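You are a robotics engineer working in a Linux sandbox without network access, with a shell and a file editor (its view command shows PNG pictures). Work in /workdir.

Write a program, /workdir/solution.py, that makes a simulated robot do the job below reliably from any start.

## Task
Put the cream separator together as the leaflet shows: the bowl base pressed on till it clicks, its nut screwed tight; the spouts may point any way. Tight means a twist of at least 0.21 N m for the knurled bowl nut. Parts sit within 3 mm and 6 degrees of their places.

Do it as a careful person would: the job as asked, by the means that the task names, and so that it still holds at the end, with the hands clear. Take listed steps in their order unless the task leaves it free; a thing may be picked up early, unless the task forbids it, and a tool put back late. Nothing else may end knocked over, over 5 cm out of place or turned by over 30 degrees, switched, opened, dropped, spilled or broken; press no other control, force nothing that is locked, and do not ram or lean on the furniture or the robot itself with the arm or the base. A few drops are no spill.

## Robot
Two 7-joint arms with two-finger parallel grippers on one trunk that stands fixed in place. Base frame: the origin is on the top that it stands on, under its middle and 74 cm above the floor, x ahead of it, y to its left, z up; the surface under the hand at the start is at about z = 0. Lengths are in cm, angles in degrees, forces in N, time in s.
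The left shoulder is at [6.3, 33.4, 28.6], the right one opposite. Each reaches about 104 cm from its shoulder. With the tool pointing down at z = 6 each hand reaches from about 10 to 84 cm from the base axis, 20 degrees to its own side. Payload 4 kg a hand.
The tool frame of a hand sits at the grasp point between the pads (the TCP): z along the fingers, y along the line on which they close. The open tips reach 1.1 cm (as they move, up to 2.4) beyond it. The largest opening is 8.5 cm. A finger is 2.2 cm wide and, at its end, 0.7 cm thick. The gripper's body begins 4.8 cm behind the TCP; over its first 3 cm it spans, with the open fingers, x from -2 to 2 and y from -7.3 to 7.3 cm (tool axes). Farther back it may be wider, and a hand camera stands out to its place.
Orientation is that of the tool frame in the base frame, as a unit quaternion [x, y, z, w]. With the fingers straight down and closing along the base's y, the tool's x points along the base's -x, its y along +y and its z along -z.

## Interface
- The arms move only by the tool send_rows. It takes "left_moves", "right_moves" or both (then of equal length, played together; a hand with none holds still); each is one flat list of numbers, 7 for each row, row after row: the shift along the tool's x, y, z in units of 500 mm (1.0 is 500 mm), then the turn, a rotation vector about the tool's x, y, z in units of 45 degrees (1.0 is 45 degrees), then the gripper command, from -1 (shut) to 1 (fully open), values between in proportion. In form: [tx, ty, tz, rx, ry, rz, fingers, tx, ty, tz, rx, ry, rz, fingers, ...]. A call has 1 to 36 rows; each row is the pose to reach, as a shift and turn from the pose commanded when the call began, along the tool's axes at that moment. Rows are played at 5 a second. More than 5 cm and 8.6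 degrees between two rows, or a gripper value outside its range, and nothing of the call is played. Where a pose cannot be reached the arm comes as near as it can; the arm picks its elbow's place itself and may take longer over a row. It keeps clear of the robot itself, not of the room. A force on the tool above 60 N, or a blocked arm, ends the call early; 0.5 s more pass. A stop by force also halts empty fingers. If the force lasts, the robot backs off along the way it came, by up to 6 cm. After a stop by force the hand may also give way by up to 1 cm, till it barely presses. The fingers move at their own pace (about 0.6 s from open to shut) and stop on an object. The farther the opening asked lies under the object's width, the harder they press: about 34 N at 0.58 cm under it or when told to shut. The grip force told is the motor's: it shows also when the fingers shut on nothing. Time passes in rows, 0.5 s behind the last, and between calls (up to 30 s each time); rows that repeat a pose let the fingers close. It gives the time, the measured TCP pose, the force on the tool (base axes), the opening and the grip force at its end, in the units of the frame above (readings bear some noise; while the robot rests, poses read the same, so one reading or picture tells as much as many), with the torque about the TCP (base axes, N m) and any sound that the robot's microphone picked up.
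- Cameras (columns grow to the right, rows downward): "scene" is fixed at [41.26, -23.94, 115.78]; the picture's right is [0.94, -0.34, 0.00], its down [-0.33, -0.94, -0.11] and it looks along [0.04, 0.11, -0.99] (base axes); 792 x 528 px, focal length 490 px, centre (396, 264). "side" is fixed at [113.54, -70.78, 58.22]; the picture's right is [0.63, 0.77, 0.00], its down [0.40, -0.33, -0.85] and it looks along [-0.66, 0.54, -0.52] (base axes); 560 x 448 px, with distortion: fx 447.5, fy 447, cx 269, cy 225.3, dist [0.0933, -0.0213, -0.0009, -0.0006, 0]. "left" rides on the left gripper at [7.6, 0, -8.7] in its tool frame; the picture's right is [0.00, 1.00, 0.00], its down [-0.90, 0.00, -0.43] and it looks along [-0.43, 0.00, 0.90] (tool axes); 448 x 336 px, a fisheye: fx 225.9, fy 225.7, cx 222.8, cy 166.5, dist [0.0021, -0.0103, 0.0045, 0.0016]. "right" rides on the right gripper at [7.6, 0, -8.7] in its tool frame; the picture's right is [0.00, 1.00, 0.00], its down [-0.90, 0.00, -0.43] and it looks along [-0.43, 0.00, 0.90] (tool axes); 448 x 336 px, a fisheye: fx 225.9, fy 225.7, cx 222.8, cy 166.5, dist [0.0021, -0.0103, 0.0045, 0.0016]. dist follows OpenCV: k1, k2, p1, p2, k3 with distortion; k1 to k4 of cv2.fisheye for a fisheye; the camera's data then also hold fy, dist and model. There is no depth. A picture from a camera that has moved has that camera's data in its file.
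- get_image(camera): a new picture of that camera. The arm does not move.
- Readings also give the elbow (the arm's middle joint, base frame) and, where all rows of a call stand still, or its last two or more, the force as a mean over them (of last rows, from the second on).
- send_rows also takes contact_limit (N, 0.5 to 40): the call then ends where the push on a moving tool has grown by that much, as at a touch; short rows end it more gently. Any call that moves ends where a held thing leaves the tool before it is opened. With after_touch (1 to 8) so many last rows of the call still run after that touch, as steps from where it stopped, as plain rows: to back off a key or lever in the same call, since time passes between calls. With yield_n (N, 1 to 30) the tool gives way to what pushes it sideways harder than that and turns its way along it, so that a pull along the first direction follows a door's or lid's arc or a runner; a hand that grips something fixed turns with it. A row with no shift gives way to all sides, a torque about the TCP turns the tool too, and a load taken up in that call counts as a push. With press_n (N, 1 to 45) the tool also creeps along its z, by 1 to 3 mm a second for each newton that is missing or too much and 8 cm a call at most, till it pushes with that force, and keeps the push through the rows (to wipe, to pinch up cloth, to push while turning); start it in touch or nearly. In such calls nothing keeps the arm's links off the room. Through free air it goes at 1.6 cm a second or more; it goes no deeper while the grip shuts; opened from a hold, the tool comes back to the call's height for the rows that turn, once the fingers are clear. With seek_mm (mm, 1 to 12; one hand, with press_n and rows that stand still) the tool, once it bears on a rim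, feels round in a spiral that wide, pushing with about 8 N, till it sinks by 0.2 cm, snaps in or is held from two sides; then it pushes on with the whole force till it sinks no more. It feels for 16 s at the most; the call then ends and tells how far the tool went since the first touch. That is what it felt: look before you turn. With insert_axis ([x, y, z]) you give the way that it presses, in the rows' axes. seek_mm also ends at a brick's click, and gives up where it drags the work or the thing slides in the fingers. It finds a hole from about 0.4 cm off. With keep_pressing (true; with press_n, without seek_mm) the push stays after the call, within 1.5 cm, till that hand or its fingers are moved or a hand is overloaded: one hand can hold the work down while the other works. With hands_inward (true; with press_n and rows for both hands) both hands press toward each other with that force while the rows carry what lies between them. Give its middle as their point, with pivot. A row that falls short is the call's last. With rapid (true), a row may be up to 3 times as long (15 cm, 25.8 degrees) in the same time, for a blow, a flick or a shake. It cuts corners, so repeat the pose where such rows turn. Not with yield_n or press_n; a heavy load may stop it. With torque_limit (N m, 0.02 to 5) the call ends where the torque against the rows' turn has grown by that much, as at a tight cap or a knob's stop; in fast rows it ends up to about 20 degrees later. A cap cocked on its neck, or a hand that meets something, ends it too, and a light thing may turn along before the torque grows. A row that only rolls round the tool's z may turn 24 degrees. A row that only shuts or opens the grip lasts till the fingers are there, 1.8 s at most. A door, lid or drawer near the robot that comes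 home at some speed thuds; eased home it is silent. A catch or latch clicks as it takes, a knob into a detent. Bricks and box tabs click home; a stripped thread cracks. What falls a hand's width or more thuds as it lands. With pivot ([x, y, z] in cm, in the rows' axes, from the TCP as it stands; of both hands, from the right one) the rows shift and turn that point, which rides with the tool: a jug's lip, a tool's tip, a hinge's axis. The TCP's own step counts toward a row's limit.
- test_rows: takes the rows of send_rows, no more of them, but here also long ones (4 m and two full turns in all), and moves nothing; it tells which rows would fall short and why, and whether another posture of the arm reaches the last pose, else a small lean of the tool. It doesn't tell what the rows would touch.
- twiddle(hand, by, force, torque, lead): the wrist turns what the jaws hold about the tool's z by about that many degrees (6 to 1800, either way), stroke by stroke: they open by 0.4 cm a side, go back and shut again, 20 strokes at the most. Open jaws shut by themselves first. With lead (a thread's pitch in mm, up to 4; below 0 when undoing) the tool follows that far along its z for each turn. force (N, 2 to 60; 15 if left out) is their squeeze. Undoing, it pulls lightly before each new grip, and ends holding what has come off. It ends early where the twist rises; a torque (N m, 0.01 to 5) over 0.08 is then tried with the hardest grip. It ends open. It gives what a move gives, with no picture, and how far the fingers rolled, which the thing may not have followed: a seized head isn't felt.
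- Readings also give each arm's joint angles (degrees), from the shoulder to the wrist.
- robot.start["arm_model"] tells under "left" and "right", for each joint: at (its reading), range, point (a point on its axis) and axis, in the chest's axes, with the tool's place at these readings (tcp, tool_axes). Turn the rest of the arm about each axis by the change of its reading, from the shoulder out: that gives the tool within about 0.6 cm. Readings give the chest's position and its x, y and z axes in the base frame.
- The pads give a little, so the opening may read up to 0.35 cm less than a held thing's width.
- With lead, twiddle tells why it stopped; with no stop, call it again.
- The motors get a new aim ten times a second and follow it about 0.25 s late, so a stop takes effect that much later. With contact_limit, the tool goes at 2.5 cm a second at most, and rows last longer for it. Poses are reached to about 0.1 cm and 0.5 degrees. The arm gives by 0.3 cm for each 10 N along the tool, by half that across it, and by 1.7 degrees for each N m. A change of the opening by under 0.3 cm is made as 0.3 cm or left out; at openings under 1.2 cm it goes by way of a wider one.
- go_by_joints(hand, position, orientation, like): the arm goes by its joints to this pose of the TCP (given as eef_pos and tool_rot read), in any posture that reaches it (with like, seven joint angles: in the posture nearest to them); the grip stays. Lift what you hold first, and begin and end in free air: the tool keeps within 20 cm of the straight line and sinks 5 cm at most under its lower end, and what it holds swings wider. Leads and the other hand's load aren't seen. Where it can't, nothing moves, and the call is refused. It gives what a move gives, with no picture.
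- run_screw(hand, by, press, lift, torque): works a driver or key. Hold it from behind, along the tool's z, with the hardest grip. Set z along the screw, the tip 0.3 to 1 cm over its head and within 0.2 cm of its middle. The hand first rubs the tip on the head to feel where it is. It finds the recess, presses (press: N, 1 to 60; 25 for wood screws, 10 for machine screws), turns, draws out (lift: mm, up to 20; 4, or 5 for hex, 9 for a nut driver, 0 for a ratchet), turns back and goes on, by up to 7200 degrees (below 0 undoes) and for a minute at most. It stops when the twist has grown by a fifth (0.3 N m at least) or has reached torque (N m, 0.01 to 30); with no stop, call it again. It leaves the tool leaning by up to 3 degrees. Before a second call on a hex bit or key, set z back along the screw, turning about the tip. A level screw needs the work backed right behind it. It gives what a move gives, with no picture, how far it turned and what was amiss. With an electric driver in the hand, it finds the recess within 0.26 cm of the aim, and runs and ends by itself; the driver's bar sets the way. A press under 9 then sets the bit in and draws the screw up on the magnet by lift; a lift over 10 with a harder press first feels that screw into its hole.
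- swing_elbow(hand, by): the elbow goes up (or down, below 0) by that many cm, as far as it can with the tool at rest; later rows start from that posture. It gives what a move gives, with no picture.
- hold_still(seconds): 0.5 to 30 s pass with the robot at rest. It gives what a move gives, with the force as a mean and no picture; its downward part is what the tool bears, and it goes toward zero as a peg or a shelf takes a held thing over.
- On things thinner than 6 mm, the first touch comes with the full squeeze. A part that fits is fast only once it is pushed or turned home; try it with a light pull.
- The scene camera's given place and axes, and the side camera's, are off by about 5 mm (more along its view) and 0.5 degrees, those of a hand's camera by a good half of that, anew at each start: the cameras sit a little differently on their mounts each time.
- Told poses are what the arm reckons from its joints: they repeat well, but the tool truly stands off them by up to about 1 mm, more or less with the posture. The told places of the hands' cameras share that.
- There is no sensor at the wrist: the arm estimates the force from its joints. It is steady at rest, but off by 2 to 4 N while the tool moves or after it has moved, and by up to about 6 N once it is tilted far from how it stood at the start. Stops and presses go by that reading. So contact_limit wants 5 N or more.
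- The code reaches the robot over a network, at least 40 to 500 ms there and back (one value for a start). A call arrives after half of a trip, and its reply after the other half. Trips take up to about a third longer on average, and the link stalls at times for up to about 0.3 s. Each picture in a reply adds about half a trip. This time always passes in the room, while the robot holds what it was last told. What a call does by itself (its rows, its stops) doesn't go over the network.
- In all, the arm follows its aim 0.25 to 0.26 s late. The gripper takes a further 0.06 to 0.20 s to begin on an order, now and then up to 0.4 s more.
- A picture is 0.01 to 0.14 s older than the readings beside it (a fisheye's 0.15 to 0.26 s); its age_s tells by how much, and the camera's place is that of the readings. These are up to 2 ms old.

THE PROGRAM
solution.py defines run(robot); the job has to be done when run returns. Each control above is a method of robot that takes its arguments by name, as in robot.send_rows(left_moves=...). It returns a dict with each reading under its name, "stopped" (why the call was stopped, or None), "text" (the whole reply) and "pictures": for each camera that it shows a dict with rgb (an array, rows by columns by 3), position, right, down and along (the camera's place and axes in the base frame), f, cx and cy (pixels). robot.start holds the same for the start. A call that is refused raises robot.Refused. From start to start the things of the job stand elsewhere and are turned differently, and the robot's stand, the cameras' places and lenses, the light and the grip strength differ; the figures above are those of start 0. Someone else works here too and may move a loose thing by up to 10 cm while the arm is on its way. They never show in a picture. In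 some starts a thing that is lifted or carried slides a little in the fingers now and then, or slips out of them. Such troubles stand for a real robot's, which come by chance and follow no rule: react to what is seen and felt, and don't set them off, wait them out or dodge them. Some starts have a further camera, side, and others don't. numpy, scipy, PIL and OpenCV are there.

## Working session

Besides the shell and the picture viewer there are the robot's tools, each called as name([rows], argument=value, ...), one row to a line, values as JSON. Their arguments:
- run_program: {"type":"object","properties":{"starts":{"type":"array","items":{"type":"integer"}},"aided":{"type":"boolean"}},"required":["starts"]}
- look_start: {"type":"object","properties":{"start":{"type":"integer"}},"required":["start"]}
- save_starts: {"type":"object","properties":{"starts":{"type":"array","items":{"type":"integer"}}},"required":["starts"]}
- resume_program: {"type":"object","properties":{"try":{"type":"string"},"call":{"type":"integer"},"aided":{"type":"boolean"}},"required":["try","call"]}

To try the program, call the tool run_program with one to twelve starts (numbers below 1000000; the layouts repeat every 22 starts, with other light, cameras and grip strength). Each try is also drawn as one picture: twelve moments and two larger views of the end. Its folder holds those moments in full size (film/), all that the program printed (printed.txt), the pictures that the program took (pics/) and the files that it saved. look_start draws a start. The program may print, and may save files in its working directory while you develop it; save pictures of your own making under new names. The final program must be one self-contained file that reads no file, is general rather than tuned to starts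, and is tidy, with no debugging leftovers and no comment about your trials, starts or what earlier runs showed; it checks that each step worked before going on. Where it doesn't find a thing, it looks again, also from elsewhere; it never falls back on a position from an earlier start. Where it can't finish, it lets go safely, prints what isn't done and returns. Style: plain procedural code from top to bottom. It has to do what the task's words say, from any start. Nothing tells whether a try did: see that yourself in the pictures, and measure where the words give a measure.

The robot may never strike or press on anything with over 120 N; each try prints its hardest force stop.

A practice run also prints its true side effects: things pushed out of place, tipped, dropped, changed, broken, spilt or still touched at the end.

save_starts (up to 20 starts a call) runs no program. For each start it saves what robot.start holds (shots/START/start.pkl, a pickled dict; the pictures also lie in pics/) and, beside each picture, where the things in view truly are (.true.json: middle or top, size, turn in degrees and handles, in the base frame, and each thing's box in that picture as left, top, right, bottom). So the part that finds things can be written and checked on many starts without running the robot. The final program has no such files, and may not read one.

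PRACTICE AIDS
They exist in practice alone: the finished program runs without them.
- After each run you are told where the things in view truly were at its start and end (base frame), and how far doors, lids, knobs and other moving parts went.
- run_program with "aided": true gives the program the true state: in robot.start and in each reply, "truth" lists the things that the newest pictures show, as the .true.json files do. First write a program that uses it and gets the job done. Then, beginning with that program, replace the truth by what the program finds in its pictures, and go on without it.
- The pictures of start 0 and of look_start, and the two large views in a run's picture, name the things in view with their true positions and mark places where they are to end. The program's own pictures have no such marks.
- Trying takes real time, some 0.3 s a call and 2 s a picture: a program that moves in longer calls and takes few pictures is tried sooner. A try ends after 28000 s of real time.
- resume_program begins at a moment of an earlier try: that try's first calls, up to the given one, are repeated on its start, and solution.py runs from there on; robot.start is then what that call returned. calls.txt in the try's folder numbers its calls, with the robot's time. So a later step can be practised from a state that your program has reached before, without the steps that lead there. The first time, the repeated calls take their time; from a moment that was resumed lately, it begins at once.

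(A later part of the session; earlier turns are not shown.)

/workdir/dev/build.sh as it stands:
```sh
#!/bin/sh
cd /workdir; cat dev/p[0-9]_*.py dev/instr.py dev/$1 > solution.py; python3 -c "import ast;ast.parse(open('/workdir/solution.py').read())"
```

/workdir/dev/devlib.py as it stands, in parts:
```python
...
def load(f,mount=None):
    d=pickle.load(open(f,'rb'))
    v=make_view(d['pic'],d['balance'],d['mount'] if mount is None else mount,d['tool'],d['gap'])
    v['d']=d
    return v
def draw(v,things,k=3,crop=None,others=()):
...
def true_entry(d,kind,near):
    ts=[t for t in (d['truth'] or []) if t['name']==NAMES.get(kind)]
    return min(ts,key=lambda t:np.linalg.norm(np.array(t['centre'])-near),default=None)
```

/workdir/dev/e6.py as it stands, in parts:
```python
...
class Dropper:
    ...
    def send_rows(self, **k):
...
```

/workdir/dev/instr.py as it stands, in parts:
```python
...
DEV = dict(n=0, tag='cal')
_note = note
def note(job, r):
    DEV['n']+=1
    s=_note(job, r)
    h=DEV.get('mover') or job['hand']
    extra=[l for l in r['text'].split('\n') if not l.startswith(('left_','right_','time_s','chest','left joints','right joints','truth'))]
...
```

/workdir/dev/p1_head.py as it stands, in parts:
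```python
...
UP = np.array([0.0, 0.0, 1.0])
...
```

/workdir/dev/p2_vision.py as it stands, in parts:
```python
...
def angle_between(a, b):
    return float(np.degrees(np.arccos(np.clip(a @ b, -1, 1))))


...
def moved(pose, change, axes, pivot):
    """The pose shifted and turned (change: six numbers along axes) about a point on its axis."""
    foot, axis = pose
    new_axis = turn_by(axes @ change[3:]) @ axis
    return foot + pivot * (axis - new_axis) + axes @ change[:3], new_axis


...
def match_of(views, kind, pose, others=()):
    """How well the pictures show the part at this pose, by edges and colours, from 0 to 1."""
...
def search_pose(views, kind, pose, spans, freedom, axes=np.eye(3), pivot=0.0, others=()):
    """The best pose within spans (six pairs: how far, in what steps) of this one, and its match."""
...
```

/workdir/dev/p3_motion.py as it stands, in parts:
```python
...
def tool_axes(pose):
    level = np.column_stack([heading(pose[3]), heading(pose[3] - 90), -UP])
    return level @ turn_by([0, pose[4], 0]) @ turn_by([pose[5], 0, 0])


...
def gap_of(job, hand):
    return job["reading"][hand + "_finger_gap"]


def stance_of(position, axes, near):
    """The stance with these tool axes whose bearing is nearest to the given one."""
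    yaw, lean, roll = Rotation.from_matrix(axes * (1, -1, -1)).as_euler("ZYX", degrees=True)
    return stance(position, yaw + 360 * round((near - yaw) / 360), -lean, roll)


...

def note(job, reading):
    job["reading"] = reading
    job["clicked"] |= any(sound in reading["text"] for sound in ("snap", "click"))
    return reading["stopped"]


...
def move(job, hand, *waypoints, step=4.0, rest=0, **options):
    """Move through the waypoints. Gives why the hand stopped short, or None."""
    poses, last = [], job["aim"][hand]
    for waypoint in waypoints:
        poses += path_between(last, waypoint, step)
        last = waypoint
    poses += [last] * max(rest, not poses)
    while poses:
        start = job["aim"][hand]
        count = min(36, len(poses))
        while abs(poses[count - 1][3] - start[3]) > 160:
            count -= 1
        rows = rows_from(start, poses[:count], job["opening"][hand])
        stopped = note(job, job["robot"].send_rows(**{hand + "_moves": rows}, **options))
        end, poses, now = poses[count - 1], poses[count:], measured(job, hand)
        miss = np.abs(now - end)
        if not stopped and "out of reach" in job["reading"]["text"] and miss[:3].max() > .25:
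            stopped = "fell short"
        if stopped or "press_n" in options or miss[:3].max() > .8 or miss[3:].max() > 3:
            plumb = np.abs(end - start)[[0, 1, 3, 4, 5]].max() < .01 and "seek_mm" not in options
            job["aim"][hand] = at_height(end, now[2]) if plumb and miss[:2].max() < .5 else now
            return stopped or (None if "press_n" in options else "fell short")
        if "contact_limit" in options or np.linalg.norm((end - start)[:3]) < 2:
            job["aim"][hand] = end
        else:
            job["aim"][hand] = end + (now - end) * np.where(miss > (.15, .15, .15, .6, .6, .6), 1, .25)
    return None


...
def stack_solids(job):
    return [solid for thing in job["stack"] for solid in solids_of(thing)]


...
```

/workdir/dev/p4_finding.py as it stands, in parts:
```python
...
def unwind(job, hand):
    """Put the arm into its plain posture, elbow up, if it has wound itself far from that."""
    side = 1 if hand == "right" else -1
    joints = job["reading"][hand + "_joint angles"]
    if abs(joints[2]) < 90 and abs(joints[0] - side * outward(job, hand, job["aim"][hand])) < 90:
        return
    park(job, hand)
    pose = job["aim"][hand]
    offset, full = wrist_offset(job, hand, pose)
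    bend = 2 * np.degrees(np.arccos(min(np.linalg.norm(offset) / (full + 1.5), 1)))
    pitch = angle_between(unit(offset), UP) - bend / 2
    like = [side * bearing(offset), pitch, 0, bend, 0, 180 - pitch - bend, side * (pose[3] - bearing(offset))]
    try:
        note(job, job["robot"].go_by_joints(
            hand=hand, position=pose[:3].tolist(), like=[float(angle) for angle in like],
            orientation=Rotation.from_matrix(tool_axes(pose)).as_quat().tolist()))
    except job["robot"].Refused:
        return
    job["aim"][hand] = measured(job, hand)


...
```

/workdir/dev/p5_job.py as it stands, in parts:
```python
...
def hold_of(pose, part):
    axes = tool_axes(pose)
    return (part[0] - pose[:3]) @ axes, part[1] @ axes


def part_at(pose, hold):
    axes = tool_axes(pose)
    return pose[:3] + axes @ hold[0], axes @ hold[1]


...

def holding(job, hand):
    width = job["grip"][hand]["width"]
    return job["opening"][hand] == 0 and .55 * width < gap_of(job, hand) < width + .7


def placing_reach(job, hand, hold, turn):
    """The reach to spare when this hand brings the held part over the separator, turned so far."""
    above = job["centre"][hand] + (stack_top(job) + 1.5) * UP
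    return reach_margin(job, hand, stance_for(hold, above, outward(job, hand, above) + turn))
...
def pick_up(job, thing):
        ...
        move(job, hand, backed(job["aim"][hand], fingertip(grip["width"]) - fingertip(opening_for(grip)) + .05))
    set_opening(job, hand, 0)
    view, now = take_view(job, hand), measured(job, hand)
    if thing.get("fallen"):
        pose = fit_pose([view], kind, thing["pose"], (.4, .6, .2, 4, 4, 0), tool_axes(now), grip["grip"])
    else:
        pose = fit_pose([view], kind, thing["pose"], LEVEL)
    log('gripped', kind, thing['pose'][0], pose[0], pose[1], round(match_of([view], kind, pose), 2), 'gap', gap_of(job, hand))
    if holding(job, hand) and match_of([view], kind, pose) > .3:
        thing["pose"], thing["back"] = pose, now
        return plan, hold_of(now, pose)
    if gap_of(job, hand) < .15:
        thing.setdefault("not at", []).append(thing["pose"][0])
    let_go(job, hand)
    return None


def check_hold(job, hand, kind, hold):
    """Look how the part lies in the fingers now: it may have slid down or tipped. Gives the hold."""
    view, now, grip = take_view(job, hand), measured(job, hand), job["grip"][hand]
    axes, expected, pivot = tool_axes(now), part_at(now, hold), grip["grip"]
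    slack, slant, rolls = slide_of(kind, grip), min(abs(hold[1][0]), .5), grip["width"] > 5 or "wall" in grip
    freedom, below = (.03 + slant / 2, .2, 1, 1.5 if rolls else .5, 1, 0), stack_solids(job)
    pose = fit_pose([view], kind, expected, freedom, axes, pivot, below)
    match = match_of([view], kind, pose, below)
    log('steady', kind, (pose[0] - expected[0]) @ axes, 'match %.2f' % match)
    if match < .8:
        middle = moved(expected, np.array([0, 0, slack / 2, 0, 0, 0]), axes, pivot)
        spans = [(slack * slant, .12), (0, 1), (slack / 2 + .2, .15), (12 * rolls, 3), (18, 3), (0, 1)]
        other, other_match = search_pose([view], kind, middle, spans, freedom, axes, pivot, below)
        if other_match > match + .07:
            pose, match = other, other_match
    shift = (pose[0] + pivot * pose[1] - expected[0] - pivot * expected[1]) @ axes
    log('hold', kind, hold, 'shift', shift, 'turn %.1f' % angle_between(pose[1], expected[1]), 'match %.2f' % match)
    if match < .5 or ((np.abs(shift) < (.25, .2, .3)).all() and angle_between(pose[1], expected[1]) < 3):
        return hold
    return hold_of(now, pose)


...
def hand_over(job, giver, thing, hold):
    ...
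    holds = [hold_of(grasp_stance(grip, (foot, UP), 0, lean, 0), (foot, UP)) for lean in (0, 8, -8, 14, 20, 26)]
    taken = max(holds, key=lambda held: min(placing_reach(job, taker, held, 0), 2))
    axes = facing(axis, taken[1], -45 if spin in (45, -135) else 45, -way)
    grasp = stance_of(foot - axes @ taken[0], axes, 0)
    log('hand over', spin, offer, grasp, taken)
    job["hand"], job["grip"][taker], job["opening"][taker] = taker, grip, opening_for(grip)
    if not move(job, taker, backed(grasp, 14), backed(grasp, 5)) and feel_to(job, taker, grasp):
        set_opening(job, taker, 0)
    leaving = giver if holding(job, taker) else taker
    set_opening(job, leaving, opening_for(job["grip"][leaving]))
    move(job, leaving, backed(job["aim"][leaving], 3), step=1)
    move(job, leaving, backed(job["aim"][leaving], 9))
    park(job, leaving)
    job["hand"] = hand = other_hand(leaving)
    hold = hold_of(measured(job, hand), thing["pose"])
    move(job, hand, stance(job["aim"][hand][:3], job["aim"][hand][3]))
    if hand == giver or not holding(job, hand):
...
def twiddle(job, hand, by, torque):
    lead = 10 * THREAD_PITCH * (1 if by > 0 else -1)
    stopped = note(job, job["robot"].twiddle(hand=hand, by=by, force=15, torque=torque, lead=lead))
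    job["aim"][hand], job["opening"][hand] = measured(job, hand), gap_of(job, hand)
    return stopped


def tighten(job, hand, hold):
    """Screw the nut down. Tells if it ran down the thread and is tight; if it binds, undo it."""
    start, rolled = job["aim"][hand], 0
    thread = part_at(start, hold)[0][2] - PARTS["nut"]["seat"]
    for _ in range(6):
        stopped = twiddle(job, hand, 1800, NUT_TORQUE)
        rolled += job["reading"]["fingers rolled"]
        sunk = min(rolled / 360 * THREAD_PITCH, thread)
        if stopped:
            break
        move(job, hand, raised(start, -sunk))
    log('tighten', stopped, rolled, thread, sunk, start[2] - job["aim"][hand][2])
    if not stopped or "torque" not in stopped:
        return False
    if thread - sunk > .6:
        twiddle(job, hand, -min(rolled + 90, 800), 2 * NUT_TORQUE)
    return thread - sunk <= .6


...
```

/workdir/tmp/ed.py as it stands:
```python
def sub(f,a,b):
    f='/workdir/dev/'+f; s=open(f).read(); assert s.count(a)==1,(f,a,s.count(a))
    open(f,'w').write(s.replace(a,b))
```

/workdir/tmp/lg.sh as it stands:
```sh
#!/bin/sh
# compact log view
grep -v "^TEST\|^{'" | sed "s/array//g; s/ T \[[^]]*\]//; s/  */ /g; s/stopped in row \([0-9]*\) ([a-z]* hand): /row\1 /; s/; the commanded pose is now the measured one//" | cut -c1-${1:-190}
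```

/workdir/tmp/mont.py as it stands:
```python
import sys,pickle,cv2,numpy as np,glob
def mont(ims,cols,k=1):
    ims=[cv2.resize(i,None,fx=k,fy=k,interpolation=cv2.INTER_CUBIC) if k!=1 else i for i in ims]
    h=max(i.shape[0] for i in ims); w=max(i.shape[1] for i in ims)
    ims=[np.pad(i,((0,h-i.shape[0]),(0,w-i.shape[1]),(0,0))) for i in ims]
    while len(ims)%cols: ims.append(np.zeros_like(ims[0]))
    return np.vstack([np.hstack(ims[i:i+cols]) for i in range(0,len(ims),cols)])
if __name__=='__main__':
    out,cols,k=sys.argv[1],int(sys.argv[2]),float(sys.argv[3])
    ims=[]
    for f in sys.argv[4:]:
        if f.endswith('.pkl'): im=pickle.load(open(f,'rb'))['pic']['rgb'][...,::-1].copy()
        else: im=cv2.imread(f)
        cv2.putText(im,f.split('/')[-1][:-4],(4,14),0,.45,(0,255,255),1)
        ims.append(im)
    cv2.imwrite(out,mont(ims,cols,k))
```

```bash
cd /workdir; sed -n 259,344p runs/020_start103/log.txt | tmp/lg.sh 230; ls runs/020_start103 | head -100 | tr '\n' ' '; cat dev/devlib.py
```

```text
== fit disc 0
plan disc left [-40.88 0. 0. ] 5.9
 #213 t=427.0 l [ 54.25 -8.14 11.39 -40.96 -0.29 0.13] F [-0.5, -1.8, 0.1] gap 6.8 0.1 J [39 54 -4 56 4 70 -1] 
spot disc [54.28 -8.08 2.62] [(([54.21, -7.78, 2.62]), 0.76)]
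plan disc left [-40.7 0. 0. ] 5.9
 #215 t=429.4 l [ 54.17 -7.8 7.72 -40.49 -0.19 0.18] F [0.9, -0.6, 0.3] gap 6.8 0.2 J [38 56 -4 60 4 65 -2] 
spot disc [54.21 -7.78 2.62] [(([54.22, -7.76, 2.62]), 0.76)]
 #217 t=430.7 l [ 54.15 -7.77 7.78 -40.49 -0.19 0.18] F [0.8, -0.6, 0.4] gap 6.8 0.2 J [38 56 -4 60 4 65 -2] 
 #218 t=432.9 l [ 54.17 -7.72 4.99 -40.49 -0.19 0.18] F [0.9, -1.4, -0.6] gap 6.8 0.1 J [38 58 -4 61 4 62 -2] 
 #219 t=435.2 l [ 54.18 -7.73 3.75 -40.49 -0.19 0.18] F [1.5, -1.0, -1.7] gap 6.8 0.0 J [38 59 -4 61 4 60 -2] 
 #220 t=437.4 l [ 54.18 -7.74 3.8 -40.86 -0.19 0.17] F [1.3, 1.2, -1.2] gap 5.53 29.0 J [38 59 -4 61 4 60 -2] 
 true in tool bowl disc [ 0.13 -0.03 0.2 ] tilt 1 [54.3, -7.8, 3.6]
gripped disc [54.22 -7.76 2.62] [54.2 -7.79 2.62] [0. 0. 1.] 0.87 gap 5.53
 #222 t=439.9 l [ 54.2 -7.73 6.22 -40.86 -0.04 0.11] F [1.5, -1.9, -1.9] gap 4.52 26.5 J [38 57 -4 60 4 63 -2] 
 #223 t=444.2 l [40.9 30.02 20.09 -5.62 -0.35 0.1 ] F [-0.1, -1.2, -1.3] gap 4.52 26.7 J [ 9 13 6 113 -1 54 2] 
 true in tool bowl disc [0.07 0.62 1.99] tilt 23 [40.9, 29.4, 18.1]
steady disc [ 0. -0.01 0.05] match 0.30
hold disc (([0.05, 0.03, 1.18]), ([-0., -0., -1.])) shift [0. 0.08 1.4 ] turn 11.7 match 0.48
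 #225 t=446.3 l [40.86 30.02 18.61 -5.62 -0.35 0.1 ] F [2.3, -1.3, -2.7] gap 4.52 26.8 J [ 9 15 6 114 -2 51 3] 
 #226 t=447.8 l [40.87 30.03 18.1 -5.62 -0.35 0.1 ] F [1.4, -1.9, 0.5] gap 4.52 26.7 J [ 9 15 6 115 -2 50 3] ['row4 touch']
 #227 t=449.4 l [40.86 30.03 18.1 -5.62 -0.35 0.1 ] F [0.4, -1.3, -1.1] gap 4.52 26.1 J [ 9 15 5 115 -2 50 3] ['row4 touch']
down disc 0 False (([40.9 , 30. , 16.92]), ([0., 0., 1.])) rest 11.799999999999999
 true in tool bowl disc [0.21 0.62 2. ] tilt 23 [41.0, 29.4, 16.1]
steady disc [ 0. -0.08 -0.21] match 0.24
hold disc (([0.05, 0.03, 1.18]), ([-0., -0., -1.])) shift [-0. 0.14 1.45] turn 13.7 match 0.49
 #229 t=450.9 l [40.82 30.04 18.61 -5.62 -0.35 0.1 ] F [2.5, -0.3, -1.4] gap 4.52 26.6 J [ 9 14 6 114 -2 51 3] 
 #230 t=451.8 l [40.83 30.04 18.59 -5.62 -0.35 0.1 ] F [2.5, -0.3, -1.4] gap 4.52 25.8 J [ 9 14 6 114 -2 51 3] 
 #231 t=453.3 l [40.88 30.04 18.08 -5.62 -0.35 0.1 ] F [0.6, -0.5, 0.3] gap 4.52 25.9 J [ 9 15 5 115 -2 50 3] ['row4 touch']
 #232 t=454.9 l [40.88 30.04 18.07 -5.62 -0.35 0.1 ] F [0.1, -0.2, -0.5] gap 4.52 26.4 J [ 9 15 5 115 -2 50 3] ['row4 touch']
down disc 1 False (([40.92, 30.01, 16.89]), ([0., 0., 1.])) rest 11.799999999999999
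 #233 t=462.4 l [40.89 30.68 14.83 -5.73 0.25 -0.45] F [1.8, -0.8, 0.9] gap 4.52 26.1 J [ 7 18 5 118 -3 44 6] ['the left tool went since the first touch: [0.01, 0.64, -3.21]', 'row10 it sank and bears again, or is held from two si
 #234 t=463.8 l [40.89 30.68 14.83 -5.73 0.25 -0.45] F [0.9, 0.0, -0.6] gap 4.52 26.0 J [ 7 18 5 118 -3 44 5] ['row3 touch']
down disc 1 True (([40.94, 30.64, 13.65]), ([-0.01, 0.01, 1. ])) rest 11.799999999999999
 true in tool bowl disc [0.17 0.65 1.94] tilt 22 [41.0, 30.0, 12.9]
steady disc [ 0. -0.08 0.09] match 0.31
hold disc (([0.05, 0.03, 1.18]), ([-0., -0., -1.])) shift [0. 0.03 1.09] turn 12.6 match 0.42
 #236 t=465.3 l [40.88 30.67 15.36 -5.73 0.25 -0.45] F [1.0, -1.0, -0.8] gap 4.52 26.4 J [ 7 18 5 118 -3 44 5] 
 #237 t=466.6 l [40.91 30.64 15.38 -5.73 -0.23 0.1 ] F [1.0, -0.4, -2.5] gap 4.52 25.8 J [ 8 18 5 117 -2 45 4] ['row2 touch']
 #238 t=467.5 l [40.91 30.64 15.38 -5.73 -0.35 0.1 ] F [1.2, -0.4, -2.5] gap 4.52 26.6 J [ 8 18 5 117 -2 45 4] 
 #239 t=469.1 l [40.92 30.65 14.9 -5.73 -0.35 0.1 ] F [0.3, -1.3, -0.1] gap 4.52 26.4 J [ 8 18 5 118 -2 44 4] ['row4 touch']
 #240 t=470.7 l [40.92 30.65 14.9 -5.73 -0.35 0.1 ] F [0.0, -1.4, -0.4] gap 4.52 26.5 J [ 8 18 5 118 -2 44 4] ['row4 touch']
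down disc 2 False (([40.96, 30.62, 13.72]), ([0., 0., 1.])) rest 11.799999999999999
 #241 t=478.6 l [40.89 30.79 14.84 -6.76 0.75 -1.1 ] F [1.5, -0.3, -0.4] gap 4.52 26.9 J [ 6 18 4 119 -4 43 8] ['the left tool went since the first touch: [-0.04, 0.13, -0.02]', 'row10 it sank and bears again, or is held from two 
 #242 t=479.9 l [40.91 30.79 14.81 -6.76 0.75 -1.1 ] F [1.3, -0.9, 0.2] gap 4.49 27.0 J [ 6 18 4 119 -4 43 8] ['row3 touch']
down disc 2 True (([40.97, 30.73, 13.63]), ([-0.01, 0.02, 1. ])) rest 11.799999999999999
 #243 t=481.5 l [40.84 30.76 17.31 -6.76 0.75 -1.1 ] F [0.6, -0.7, -1.4] gap 4.49 26.5 J [ 6 15 4 116 -3 48 7] 
 #244 t=486.0 l [ 54.13 -7.69 7.71 -40.86 0.03 0.25] F [0.7, -2.4, -1.3] gap 4.49 26.6 J [38 56 -6 60 6 64 -3] 
 #245 t=488.6 l [ 54.19 -7.75 6.02 -40.86 -0.12 0.32] F [0.0, -0.6, 0.1] gap 4.49 26.4 J [38 57 -6 60 6 63 -3] ['row9 touch']
 #246 t=490.4 l [ 54.17 -7.77 6.02 -40.86 -0.12 0.32] F [0.1, -1.1, -0.4] gap 4.49 26.4 J [38 57 -6 60 6 63 -3] ['row5 touch']
 #247 t=491.8 l [ 54.17 -7.77 6.01 -40.86 -0.12 0.32] F [0.2, -1.1, -1.3] gap 6.8 0.1 J [38 57 -6 60 6 63 -3] 
 #248 t=492.9 l [ 54.16 -7.7 9.1 -40.86 0.03 0.25] F [0.5, -0.3, 0.4] gap 6.8 0.0 J [38 55 -6 59 6 66 -3] 
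== fit disc 1
 #249 t=499.1 l [45.29 57.84 39.07 32.16 -0.11 0.03] F [-0.4, -1.5, -1.4] gap 6.8 0.1 J [-21 21 19 65 -7 94 6] 
 #250 t=503.7 r [ 44.33 -12.94 20.18 28.38 -0.11 0.03] F [0.1, -0.7, -0.9] gap 8.52 0.1 J [ 47 24 27 99 -12 60 13] 
 #252 t=506.1 r [51.66 -1.04 20.05 28.38 -0.14 -0.08] F [0.6, -1.0, 0.2] gap 8.52 0.0 J [ 48 40 24 72 -16 72 5] 
 #254 t=508.2 r [ 58.29 -13.39 19.94 28.38 -0.11 0.03] F [1.4, -1.1, 0.5] gap 8.52 0.1 J [ 34 40 25 72 -16 72 20] 
likeliest disc [(([54.67, -7.61, 3.13]), ([-0.49, -0.46, 0.74]), 0.73), (([54.16, -7.74, 6.53]), ([-0., 0., 1.]), 0.0)]
plan disc left [43.37 20. 0. ] 2.1
 #256 t=516.5 r [ 45.44 -57.76 38.81 -31.8 -0.24 0.41] F [0.3, -1.1, -0.4] gap 8.52 0.1 J [ -5 25 47 66 -18 96 16] 
 #257 t=522.9 l [52.08 -9.98 12.41 43.12 20.2 0.07] F [0.6, 0.4, -0.8] gap 6.8 0.0 J [ 54 54 5 58 17 71 -101] 
fallen (([54.63, -7.56, 3.06]), ([-0.48, -0.48, 0.73])) 0.5891038105994686
plan disc left [44.99 20. 0. ] 2.4
 #259 t=525.1 l [53.12 -8.98 8.57 44.61 20.23 0.17] F [0.6, -1.1, -0.5] gap 6.8 0.1 J [ 54 57 5 60 17 67 -102] 
fallen (([54.67, -7.59, 3.1 ]), ([-0.49, -0.47, 0.73])) 0.5414079851061435
 #261 t=526.5 l [53.08 -9.02 8.62 44.84 19.97 -0.52] F [1.2, -1.3, -0.5] gap 6.8 0.1 J [ 54 56 5 61 17 66 -103] 
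 #262 t=528.8 l [53.83 -8.3 5.62 44.84 19.97 -0.52] F [1.2, -0.3, -0.2] gap 6.8 0.0 J [ 53 58 6 62 17 62 -103] 
 #263 t=531.2 l [54.16 -7.96 4.37 44.84 19.97 -0.52] F [2.1, -0.3, -0.2] gap 6.8 0.1 J [ 52 59 6 63 17 60 -103] 
 #264 t=532.7 l [54.18 -7.98 4.36 44.84 19.97 -0.52] F [0.1, -0.5, -0.8] gap 5.44 28.3 J [ 52 59 6 62 17 60 -103] 
 true in tool bowl disc [-0.22 -0.05 0.41] tilt 47 [54.1, -8.0, 3.9]
gripped disc [54.67 -7.59 3.1 ] [54.69 -7.68 3.15] [-0.5 -0.47 0.73] 0.56 gap 5.44
 #266 t=534.7 l [54.25 -8.01 6.87 44.84 19.97 -0.52] F [1.7, -0.6, -1.7] gap 5.44 29.0 J [ 52 57 6 62 17 63 -102] 
 #267 t=538.9 l [ 41.24 30.08 20.11 -5.51 -23.28 1.09] F [0.3, -1.8, -1.1] gap 5.44 29.1 J [ -8 32 -22 92 10 82 -10] 
 true in tool bowl disc [-0.33 -0.07 0.37] tilt 4 [40.8, 30.2, 19.9]
steady disc [-0.07 0.1 0.05] match 0.63
hold disc (([0.13, 0.13, 1.34]), ([-0.4 , -0.02, -0.92])) shift [-0.15 -0.09 -0.01] turn 5.0 match 0.84
 #269 t=541.4 l [ 41.48 29.86 18.62 -5.72 -26.44 5.26] F [2.1, -0.3, -2.6] gap 5.44 29.2 J [ -4 35 -20 90 13 84 -13] 
 #270 t=543.4 l [ 41.44 29.86 16.4 -5.75 -26.44 5.13] F [1.3, -0.8, -1.2] gap 5.44 28.6 J [ -4 37 -20 91 13 81 -13] 
 #271 t=545.9 l [ 41.42 29.86 15.33 -5.75 -26.44 5.13] F [1.8, 0.1, -0.9] gap 5.44 28.6 J [ -4 38 -20 92 13 80 -14] 
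 #272 t=547.6 l [ 41.45 29.88 13.73 -5.75 -26.44 5.13] F [1.1, -0.2, -1.1] gap 5.44 28.9 J [ -4 40 -19 93 14 77 -14] 
 #273 t=549.8 l [ 41.42 29.85 12.93 -5.75 -26.44 5.13] F [1.9, -1.8, -1.1] gap 5.44 28.8 J [ -4 40 -19 93 14 76 -14] 
down disc 0 False (([40.83, 29.98, 11.75]), ([-0., 0., 1.])) rest 11.799999999999999
 #274 t=551.3 l [ 41.42 29.85 12.94 -5.75 -26.44 5.13] F [1.9, -1.6, -1.0] gap 6.83 0.0 J [ -4 40 -19 93 14 76 -14] 
 #275 t=552.5 l [ 41.42 29.86 16.04 -5.72 -26.44 5.26] F [0.8, -0.8, -1.6] gap 6.83 0.0 J [ -4 37 -20 92 13 80 -13] 
 #276 t=554.2 l [ 41.42 29.81 20.07 -5.72 -26.44 5.26] F [0.3, -0.9, -2.9] gap 6.83 0.0 J [ -5 34 -21 88 13 87 -13] 
seated disc 1 [-0.01 0.12 -0.09] tilt 0.6 match 0.76
== fit necked disc 0
calls.txt film film.png h054.pkl h076.pkl h098.pkl h119.pkl h140.pkl h161.pkl h182.pkl h203.pkl h224.pkl h228.pkl h235.pkl h268.pkl h289.pkl h311.pkl h333.pkl h360.pkl h382.pkl h403.pkl h423.pkl h443.pkl h463.pkl log.txt pics printed.txt solution.py v004_scene_cal.pkl v006_left_cal.pkl v008_left_cal.pkl v010_left_cal.pkl v012_left_cal.pkl v014_left_cal.pkl v016_left_cal.pkl v019_right_cal.pkl v021_right_cal.pkl v023_right_cal.pkl v025_right_cal.pkl v027_right_cal.pkl v029_right_cal.pkl v031_right_cal.pkl v033_right_cal.pkl v035_right_cal.pkl v038_left_cal.pkl v040_left_cal.pkl v042_left_cal.pkl v044_left_base.pkl v046_left_base.pkl v051_left_base.pkl v054_left_base.pkl v064_left_base.pkl v066_left_distributor.pkl v068_left_distributor.pkl v073_left_distributor.pkl v076_left_distributor.pkl v086_left_distributor.pkl v088_left_disc.pkl v090_left_disc.pkl v095_left_disc.pkl v098_left_disc.pkl v107_left_disc.pkl v109_left_disc.pkl v111_left_disc.pkl v116_left_disc.pkl v119_left_disc.pkl v128_left_disc.pkl v130_left_disc.pkl v132_left_disc.pkl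 v137_left_disc.pkl v140_left_disc.pkl v149_left_disc.pkl v151_left_disc.pkl v153_left_disc.pkl v158_left_disc.pkl v161_left_disc.pkl v170_left_disc.pkl v172_left_disc.pkl v174_left_disc.pkl v179_left_disc.pkl v182_left_disc.pkl v191_left_disc.pkl v193_left_disc.pkl v195_left_disc.pkl v200_left_disc.pkl v203_left_disc.pkl v212_left_disc.pkl v214_left_disc.pkl v216_left_disc.pkl v221_left_disc.pkl v224_left_disc.pkl v228_left_disc.pkl v235_left_disc.pkl v251_right_disc.pkl v253_right_disc.pkl v255_right_disc.pkl v258_left_disc.pkl v260_left_disc.pkl v265_left_disc.pkl v268_left_disc.pkl import sys,pickle,glob,os,time
sys.path.insert(0,'/workdir/tmp')
_src=''.join(open('/workdir/dev/'+f).read() for f in sorted(os.listdir('/workdir/dev')) if f[0]=='p' and f[1].isdigit() and f.endswith('.py'))
exec(compile(_src,'parts','exec'))
from mont import mont
np.set_printoptions(suppress=True, precision=2, linewidth=220)
def load(f,mount=None):
    d=pickle.load(open(f,'rb'))
    v=make_view(d['pic'],d['balance'],d['mount'] if mount is None else mount,d['tool'],d['gap'])
    v['d']=d
    return v
def draw(v,things,k=3,crop=None,others=()):
    im=cv2.resize(v['d']['pic']['rgb'][...,::-1],None,fx=k,fy=k,interpolation=cv2.INTER_CUBIC)
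    cols=[(0,255,0),(255,0,255),(0,255,255),(255,255,0)]
    for n,(kind,pose) in enumerate(things):
        pts,_=visible_edges(v,kind,pose,others)
        if len(pts)==0: continue
        for p in project(v,pose[0]+pts@frame_of(pose[1]).T):
            cv2.circle(im,(int((p[0]+.5)*k*4-2),int((p[1]+.5)*k*4-2)),4,cols[n%4],-1,cv2.LINE_AA,2)
    if crop is not None:
        c=((project(v,crop[0])+.5)*k).astype(int); r=int(crop[1]*k)
        im=np.pad(im,((r,r),(r,r),(0,0)))[max(c[1],0):c[1]+2*r,max(c[0],0):c[0]+2*r]
    return im

NAMES={'distributor':'bowl distributor','disc':'bowl disc','necked disc':'necked disc','hood':'bowl hood','skim spout':'skim milk spout','cream spout':'cream spout','float chamber':'float chamber','float':'milk float','tank':'milk tank','tap plug':'tap plug'}
KINDS={k.replace(' ',''):k for k in PARTS}
def true_entry(d,kind,near):
    ts=[t for t in (d['truth'] or []) if t['name']==NAMES.get(kind)]
    return min(ts,key=lambda t:np.linalg.norm(np.array(t['centre'])-near),default=None)
```

```bash
cd /workdir; cat tmp/ed.py; grep -h "^gripped" runs/019_*/log.txt runs/020_*/log.txt | python3 -c "
import sys,re,collections
d=collections.defaultdict(list)
for l in sys.stdin:
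    k=l[8:l.index('[')].strip(); d[k].append(float(l.split()[-1]))
for k,v in d.items(): print(k,len(v),min(v),max(v))
"; grep -h "left the tool" runs/019_*/log.txt runs/020_*/log.txt | tmp/lg.sh 260 | head; grep -h -A1 "left the tool" runs/020_*/log.txt | tmp/lg.sh 160 | head -20
```

```text
def sub(f,a,b):
    f='/workdir/dev/'+f; s=open(f).read(); assert s.count(a)==1,(f,a,s.count(a))
    open(f,'w').write(s.replace(a,b))
skim spout 21 0.37 0.53
cream spout 23 0.38 0.64
float chamber 21 0.4 0.53
float 18 1.35 1.41
tank 21 2.2 2.4
tap plug 16 1.16 2.2
base 10 1.34 1.4
distributor 11 1.92 2.05
disc 71 5.43 5.6
necked disc 12 2.56 2.69
hood 10 3.48 3.6
nut 10 2.58 2.82
 #395 t=911.2 r [32.3 -9.98 18.52 38.54 0.08 0.22] F [0.3, -0.9, -0.4] gap 0.0 25.5 J [ 46 14 6 115 -2 51 0] ['row8 the held thing left the tool']
 #252 t=509.9 r [ 37.37 -43.32 13.22 -16.21 0.26 -0.19] F [2.6, 0.0, 0.2] gap 0.0 19.9 J [ -9 18 11 123 -5 39 8] ['row9 the held thing left the tool']
 #268 t=531.7 r [ 36.6 -47.13 6.79 -23.65 0.09 0.14] F [2.1, -0.5, -0.1] gap 0.0 30.8 J [-14 28 14 126 -15 27 16] ['row4 the held thing left the tool']
 #73 t=172.6 r [ 46.08 -21.44 23.28 17.02 0.05 -0.47] F [0.4, -1.1, 0.3] gap 0.0 35.5 J [ 0 21 -22 97 9 64 -8] ['heard: thud', 'row8 the held thing left the tool']
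 #395 t=911.2 r [32.3 -9.98 18.52 38.54 0.08 0.22] F [0.3, -0.9, -0.4] gap 0.0 25.5 J [ 46 14 6 115 -2 51 0] ['row8 the held thing left the tool']
== fit tank 1
--
 #252 t=509.9 r [ 37.37 -43.32 13.22 -16.21 0.26 -0.19] F [2.6, 0.0, 0.2] gap 0.0 19.9 J [ -9 18 11 123 -5 39 8] ['row9 the held thing left the tool']
== fit necked disc 1
--
 #268 t=531.7 r [ 36.6 -47.13 6.79 -23.65 0.09 0.14] F [2.1, -0.5, -0.1] gap 0.0 30.8 J [-14 28 14 126 -15 27 16] ['row4 the held thing left the tool']
== fit necked disc 2
--
 #73 t=172.6 r [ 46.08 -21.44 23.28 17.02 0.05 -0.47] F [0.4, -1.1, 0.3] gap 0.0 35.5 J [ 0 21 -22 97 9 64 -8] ['heard: thud', 'row8 the held thing left the too
== fit distributor 1
```

```bash
cd /workdir; cp -r dev old/dev_ctx7; cat > tmp/t30.py <<'E'
exec(open('/workdir/dev/devlib.py').read())
def log(*a): print(*a)
ims=[]
for n in (224,228,235):
    h=pickle.load(open('/workdir/runs/020_start103/h%03d.pkl'%n,'rb'))
    v=load('/workdir/runs/020_start103/'+h['view']); t,R=v['tool']; now=stance_of(t,R,0)
    kind,hold,grip=h['kind'],h['hold'],h['grip']
    axes, expected, pivot = tool_axes(now), part_at(now, hold), grip["grip"]
    below=stack_solids(dict(stack=v['d']['stack']))
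    middle = moved(expected, np.array([0, 0, 1, 0, 0, 0]), axes, pivot)
    t0=time.process_time()
    p,m=search_pose([v],kind,middle,[(0,1),(.8,.2),(1.2,.2),(28,4),(16,4),(0,1)],(.1,.3,1,3,2,0),axes,pivot,below)
    tr=true_entry(v['d'],kind,t)
    print(n,hold_of(now,p),m,angle_between(p[1],UP),p[0]+p[1]*.96,tr['centre'],tr['tilt'],time.process_time()-t0)
    ims.append(draw(v,[(kind,p)],2))
cv2.imwrite('/workdir/tmp/a.png',np.hstack(ims[::2]))
E
python3 tmp/t30.py
```

```text
224 (array([0.  , 0.23, 2.9 ]), array([ 0.03,  0.39, -0.92])) 0.8290562020953569 22.916043358459227 [40.86 29.43 18.07] [40.9, 29.4, 18.1] 23 0.35165943099999997
228 (array([0.04, 0.23, 2.95]), array([ 0.01,  0.38, -0.92])) 0.7935493797051463 22.61694848680604 [40.84 29.44 16.04] [41.0, 29.4, 16.1] 23 0.3276477510000002
235 (array([0.  , 0.23, 2.9 ]), array([ 0.01,  0.39, -0.92])) 0.7712712399042043 22.291607670375583 [40.84 30.07 12.82] [41.0, 30.0, 12.9] 22 0.296213619
```

```bash
cd /workdir; cat > tmp/e31.py <<'E'
exec(open('/workdir/tmp/ed.py').read())
sub('p5_job.py','''def holding(job, hand):
    width = job["grip"][hand]["width"]
    return job["opening"][hand] == 0 and .55 * width < gap_of(job, hand) < width + .7
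''','''def holding(job, hand):
    return job["opening"][hand] == 0 and gap_of(job, hand) > .2


def gripped_as_meant(job, hand):
    width = job["grip"][hand]["width"]
    return holding(job, hand) and .55 * width < gap_of(job, hand) < width + .7
''')
sub('p5_job.py','''    if holding(job, hand) and match_of([view], kind, pose) > .3:''','''    if gripped_as_meant(job, hand) and match_of([view], kind, pose) > .3:''')
sub('p5_job.py','''    leaving = giver if holding(job, taker) else taker''','''    leaving = giver if gripped_as_meant(job, taker) else taker''')
sub('p5_job.py','''    if match < .8:
        middle = moved(expected, np.array([0, 0, slack / 2, 0, 0, 0]), axes, pivot)
        spans = [(slack * slant, .12), (0, 1), (slack / 2 + .2, .15), (12 * rolls, 3), (18, 3), (0, 1)]
        other, other_match = search_pose([view], kind, middle, spans, freedom, axes, pivot, below)
        if other_match > match + .07:
            pose, match = other, other_match
''','''    searches = [(.8, slack / 2, [(slack * slant, .12), (0, 1), (slack / 2 + .2, .15), (12 * rolls, 3), (18, 3), (0, 1)])]
    if grip["width"] > 5:
        # A cone that has slid off its rim sits lower in the fingers, aside and askew.
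        searches.append((.62, 1, [(slant, .25), (.8, .2), (1.2, .2), (28, 4), (16, 4), (0, 1)]))
    for doubtful, deeper, spans in searches:
        if match < doubtful:
            middle = expected[0] + deeper * axes[:, 2], expected[1]
            other, other_match = search_pose([view], kind, middle, spans, freedom, axes, pivot, below)
            if other_match > match + .07:
                pose, match = other, other_match
''')
sub('p3_motion.py','''def note(job, reading):
    job["reading"] = reading
    job["clicked"] |= any(sound in reading["text"] for sound in ("snap", "click"))
    return reading["stopped"]
''','''def command(job, control, **arguments):
    """Call one of the robot's controls and keep its reading. Gives why it stopped, or None."""
    try:
        job["reading"] = control(**arguments)
    except job["robot"].Refused:
        return "refused"
    job["clicked"] |= any(sound in job["reading"]["text"] for sound in ("snap", "click"))
    return job["reading"]["stopped"]
''')
sub('p3_motion.py','''note(job, job["robot"].send_rows(**{hand + "_moves": rows}, **options))''','''command(job, job["robot"].send_rows, **{hand + "_moves": rows}, **options)''')
sub('p4_finding.py','''    try:
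        note(job, job["robot"].go_by_joints(
            hand=hand, position=pose[:3].tolist(), like=[float(angle) for angle in like],
            orientation=Rotation.from_matrix(tool_axes(pose)).as_quat().tolist()))
    except job["robot"].Refused:
        return
''','''    command(job, job["robot"].go_by_joints, hand=hand, like=[float(angle) for angle in like],
            position=pose[:3].tolist(), orientation=Rotation.from_matrix(tool_axes(pose)).as_quat().tolist())
''')
sub('p5_job.py','''note(job, job["robot"].twiddle(hand=hand, by=by, force=15, torque=torque, lead=lead))''','''command(job, job["robot"].twiddle, hand=hand, by=by, force=15, torque=torque, lead=lead)''')
sub('p5_job.py','''job["reading"]["fingers rolled"]''','''job["reading"].get("fingers rolled", 0)''')
sub('instr.py','''_note = note
def note(job, r):
    DEV['n']+=1
    s=_note(job, r)
''','''_command = command
def command(job, control, **k):
    s=_command(job, control, **k)
    if s=='refused':
        log('REFUSED', k); return s
    DEV['n']+=1; r=job['reading']
''')
E
python3 tmp/e31.py; grep -n "note(" dev/*.py; sh dev/build.sh e0.py; python3 tmp/t10.py 2>&1 | tail -40; grep -h "^tighten" runs/020_*/log.txt; grep -h "fingers rolled" runs/020_start100/log.txt | tmp/lg.sh 300
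```

```text
dev/e2.py:8:    def note(job, r):
018_start17 v484_left_disc.pkl true [ 0.24 -0.01 -1.16] tilt 15 shift [ 0.01 -0.07  0.3 ] turn 12.5 match 0.47  0.7s
018_start17 v487_left_disc.pkl true [ 0.34  0.03 -1.16] tilt 1 shift [0.   0.01 0.67] turn 10.5 match 0.38  0.7s
018_start18 v140_left_disc.pkl true [ 0.52 -0.2  -1.63] tilt 17 shift [ 0.01 -0.07  0.91] turn 15.2 match 0.43  0.5s
018_start18 v143_left_disc.pkl true [ 0.4  -0.27 -1.57] tilt 3 shift [0.03 0.04 0.79] turn 6.0 match 0.44  0.5s
018_start18 v231_right_disc.pkl true [-0.03 -0.13 -0.06] tilt 90 shift [-0.49  0.13  0.45] turn 3.3 match 0.85 CHANGED 0.4s
018_start18 v241_left_disc.pkl true [-0.14 -0.12 -0.25] tilt 14 shift [-0.5   0.03 -0.21] turn 12.6 match 0.37  1.7s
018_start18 v341_left_disc.pkl true [ 0.49  0.04 -1.6 ] tilt 13 shift [ 0.02 -0.02  0.75] turn 8.9 match 0.42  0.6s
018_start18 v344_left_disc.pkl true [ 0.42 -0.09 -1.59] tilt 4 shift [0.02 0.01 0.93] turn 3.2 match 0.43  0.6s
018_start18 v416_left_disc.pkl true [ 0.43  0.08 -1.22] tilt 14 shift [ 0.03 -0.03  1.25] turn 12.7 match 0.39  0.6s
018_start18 v419_left_disc.pkl true [ 0.36 -0.02 -1.22] tilt 4 shift [-0.01  0.05  1.4 ] turn 19.3 match 0.38  0.6s
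018_start18 v469_left_disc.pkl true [ 0.28 -0.08 -1.39] tilt 14 shift [-0.    0.15  0.27] turn 9.0 match 0.44  0.7s
018_start18 v472_left_disc.pkl true [ 0.2  -0.16 -1.37] tilt 3 shift [ 0.01 -0.    0.96] turn 12.1 match 0.41  0.7s
018_start19 v241_left_disc.pkl true [-0.17  0.07 -1.68] tilt 3 shift [ 0.01  0.01 -0.17] turn 0.2 match 0.43  0.5s
018_start19 v244_left_disc.pkl true [-0.13  0.   -1.65] tilt 3 shift [0.01 0.03 0.88] turn 18.3 match 0.53 CHANGED 0.5s
018_start19 v347_left_disc.pkl true [ 0.18  0.08 -1.49] tilt 4 shift [0.03 0.07 0.02] turn 0.4 match 0.52  0.6s
018_start19 v350_left_disc.pkl true [ 0.08 -0.   -1.51] tilt 4 shift [ 0.03 -0.01 -0.01] turn 0.2 match 0.50  0.6s
018_start19 v447_left_disc.pkl true [ 0.04 -0.01 -1.52] tilt 3 shift [-0.    0.09 -0.1 ] turn 0.7 match 0.55  0.7s
018_start19 v450_left_disc.pkl true [-0.07  0.02 -1.6 ] tilt 3 shift [-0.02  0.01 -0.12] turn 0.8 match 0.50  0.7s
/019_start2 v112_right_creamspout.pkl true [-0.38  0.01  0.25] tilt 6 shift [0.01 0.03 0.08] turn 1.0 match 0.50  0.6s
20_start101 v315_right_skimspout.pkl true [ 0.4  -0.12  0.95] tilt 5 shift [ 0.07 -0.09  0.74] turn 5.5 match 0.78 CHANGED 0.8s
20_start102 v160_right_disc.pkl true [0.19 0.02 0.92] tilt 1 shift [0.02 0.06 1.  ] turn 2.6 match 0.80 CHANGED 0.2s
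20_start102 v181_right_disc.pkl true [ 0.02 -0.08  0.24] tilt 3 shift [ 0.02 -0.06  0.3 ] turn 1.0 match 0.88  0.2s
20_start102 v336_right_creamspout.pkl true [-0.04 -0.28  0.26] tilt 1 shift [ 0.01 -0.05  0.51] turn 1.3 match 0.71 CHANGED 0.9s
20_start103 v268_left_disc.pkl true [-0.11 -0.02 -0.04] tilt 4 shift [-0.   -0.01 -0.08] turn 7.4 match 0.75 CHANGED 0.4s
20_start104 v379_right_creamspout.pkl true [ 0.12 -0.02  0.01] tilt 0 shift [0.02 0.15 0.33] turn 1.6 match 0.70 CHANGED 0.8s
20_start107 v176_right_disc.pkl true [ 0.09 -0.03  0.33] tilt 2 shift [0.   0.04 0.32] turn 2.9 match 0.90 CHANGED 0.2s
20_start108 v316_right_skimspout.pkl true [-0.21 -0.18  0.37] tilt 0 shift [ 0.   -0.1   0.18] turn 0.3 match 0.78  0.8s
20_start108 v420_right_tapplug.pkl true [-0.    0.14  0.59] tilt 1 shift [-0.    0.04  0.5 ] turn 0.9 match 0.72 CHANGED 0.6s
base 32 median [-0.01  0.    0.03  0.2   0.88] max [0.06 0.06 0.24 0.8  0.94] min match 0.83
distributor 32 median [ 0.    0.01 -0.02  0.4   0.65] max [0.02 0.09 0.19 1.   0.73] min match 0.59
disc 265 median [-0.01  0.02 -0.01  0.6   0.89] max [ 0.5   0.15  1.4  21.3   0.95] min match 0.37
necked disc 31 median [ 0.   -0.01  0.    0.3   0.69] max [0.02 0.09 0.23 6.   0.77] min match 0.55
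hood 28 median [ 0.    0.   -0.04  0.4   0.86] max [0.05 0.13 0.16 0.8  0.89] min match 0.81
nut 31 median [0.   0.01 0.   0.2  0.81] max [0.02 0.09 0.21 6.1  0.85] min match 0.74
skim spout 25 median [ 0.03 -0.08 -0.06  0.4   0.78] max [0.07 0.15 0.74 5.5  0.8 ] min match 0.73
cream spout 28 median [ 0.02 -0.04 -0.06  0.35  0.74] max [0.08 0.18 0.51 1.6  0.81] min match 0.5
float chamber 28 median [ 0.03 -0.04 -0.04  0.4   0.81] max [0.09 0.17 0.25 1.3  0.86] min match 0.79
float 20 median [-0.02  0.01  0.07  0.15  0.72] max [0.14 0.09 0.13 0.3  0.76] min match 0.62
tank 26 median [ 0.    0.   -0.06  0.5   0.61] max [0.04 0.09 0.15 2.5  0.67] min match 0.56
tap plug 19 median [0.   0.01 0.   0.2  0.79] max [0.22 0.11 0.5  2.4  0.84] min match 0.59
tighten the twist at the wrist rose to the torque asked for 2153.0 1.2199999999999989 1.1961111111111111 1.2600000000000016
tighten the twist at the wrist rose to the torque asked for 2190.0 1.2300000000000004 1.2166666666666668 1.1499999999999986
tighten the twist at the wrist rose to the torque asked for 2150.0 1.1500000000000021 1.1500000000000021 1.2300000000000004
tighten the twist at the wrist rose to the torque asked for 2183.0 1.2199999999999989 1.212777777777778 1.2199999999999989
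tighten the twist at the wrist rose to the torque asked for 2183.0 1.2299999999999969 1.212777777777778 1.1799999999999997
tighten the twist at the wrist rose to the torque asked for 2169.0 1.2100000000000009 1.205 1.2399999999999984
tighten the twist at the wrist rose to the torque asked for 2151.0 1.2199999999999989 1.195 1.1400000000000006
tighten the twist at the wrist rose to the torque asked for 2179.0 1.259999999999998 1.2105555555555556 1.129999999999999
tighten the twist at the wrist rose to the torque asked for 2206.0 1.2199999999999989 1.2199999999999989 1.2199999999999989
tighten the twist at the wrist rose to the torque asked for 2183.0 1.240000000000002 1.212777777777778 1.240000000000002
 #295 t=586.3 r [ 39.56 -9.88 18.83 -184.24 0.01 -0.34] F [0.6, -2.4, 0.4] gap 3.89 0.2 J [ 83 40 79 106 -42 71 -175] ['fingers rolled: 940.0', 'strokes: 6']
 #298 t=659.5 r [ 39.59 -9.88 18.43 -184.7 0.36 -0.44] F [-0.5, 1.5, 0.2] gap 3.89 0.0 J [ 83 40 78 106 -42 70 -175] ['fingers rolled: 940.0', 'strokes: 6']
 #301 t=697.0 r [ 39.62 -9.88 18.11 -24.24 0.38 -0.15] F [-0.7, 0.2, 2.4] gap 3.89 0.1 J [ 56 23 28 106 -12 55 -46] ['fingers rolled: 273.0', 'strokes: 4', 'stopped: the twist at the wrist rose to the torque asked for']
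```

```bash
cd /workdir; cat > tmp/t31.py <<'E'
exec(open('/workdir/dev/devlib.py').read())
def log(*a): print(*a)
for n in (224,228,235):
    h=pickle.load(open('/workdir/runs/020_start103/h%03d.pkl'%n,'rb'))
    v=load('/workdir/runs/020_start103/'+h['view']); t,R=v['tool']; now=stance_of(t,R,0)
    globals().update(take_view=lambda j,h:v, measured=lambda j,h:now)
    print(check_hold(dict(grip={'x':h['grip']},stack=v['d']['stack']),'x',h['kind'],h['hold']))
E
python3 tmp/t31.py; cat > dev/final.sh <<'E'
#!/bin/sh
cd /workdir; cat dev/p[0-9]_*.py | grep -v "^ *log(" > ${1:-solution.py}; python3 -c "import ast,sys;ast.parse(open(sys.argv[1]).read())" ${1:-solution.py}
E
sh dev/final.sh tmp/final.py; wc tmp/final.py; python3 -m pyflakes tmp/final.py 2>&1 | head; awk 'length>120' tmp/final.py | wc -l; python3 - <<'E'
import ast,re
s=open('/workdir/tmp/final.py').read(); t=ast.parse(s)
names=[n.name for n in t.body if isinstance(n,ast.FunctionDef)]+[x.id for n in t.body if isinstance(n,ast.Assign) for tt in n.targets for x in ast.walk(tt) if isinstance(x,ast.Name)]
for n in names:
    if len(re.findall(r'\b'+n+r'\b',s))<2: print('unused',n)
for f in [n for n in t.body if isinstance(n,ast.FunctionDef)]:
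    st={x.id for x in ast.walk(f) if isinstance(x,ast.Name) and isinstance(x.ctx,ast.Store)}|{a.arg for a in f.args.args}
    ld={x.id for x in ast.walk(f) if isinstance(x,ast.Name) and isinstance(x.ctx,ast.Load)}
    if st-ld-{'_'}: print(f.name,st-ld)
E
```

```text
steady disc [ 0.   -0.01  0.05] match 0.30
hold disc (array([0.05, 0.03, 1.18]), array([-0., -0., -1.])) shift [-0.01  0.25  1.67] turn 23.6 match 0.79
(array([0.03, 0.21, 2.84]), array([ 0.05,  0.39, -0.92]))
steady disc [ 0.   -0.08 -0.21] match 0.24
hold disc (array([0.05, 0.03, 1.18]), array([-0., -0., -1.])) shift [0.   0.25 1.78] turn 23.0 match 0.79
(array([0.05, 0.21, 2.94]), array([ 0.01,  0.39, -0.92]))
steady disc [ 0.   -0.08  0.09] match 0.31
hold disc (array([0.05, 0.03, 1.18]), array([-0., -0., -1.])) shift [-0.01  0.25  1.7 ] turn 23.4 match 0.76
(array([0.04, 0.21, 2.87]), array([-0.  ,  0.39, -0.92]))
 1703 10321 81053 tmp/final.py
python3.13: No module named pyflakes
4
unused run
```

```bash
cd /workdir; sh dev/final.sh; awk 'length>120 {print FILENAME": "FNR": "length}' dev/p[0-9]_*.py
```

```text
dev/p4_finding.py: 151: 121
dev/p4_finding.py: 223: 125
dev/p5_job.py: 168: 126
dev/p5_job.py: 187: 121
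dev/p5_job.py: 405: 123
```

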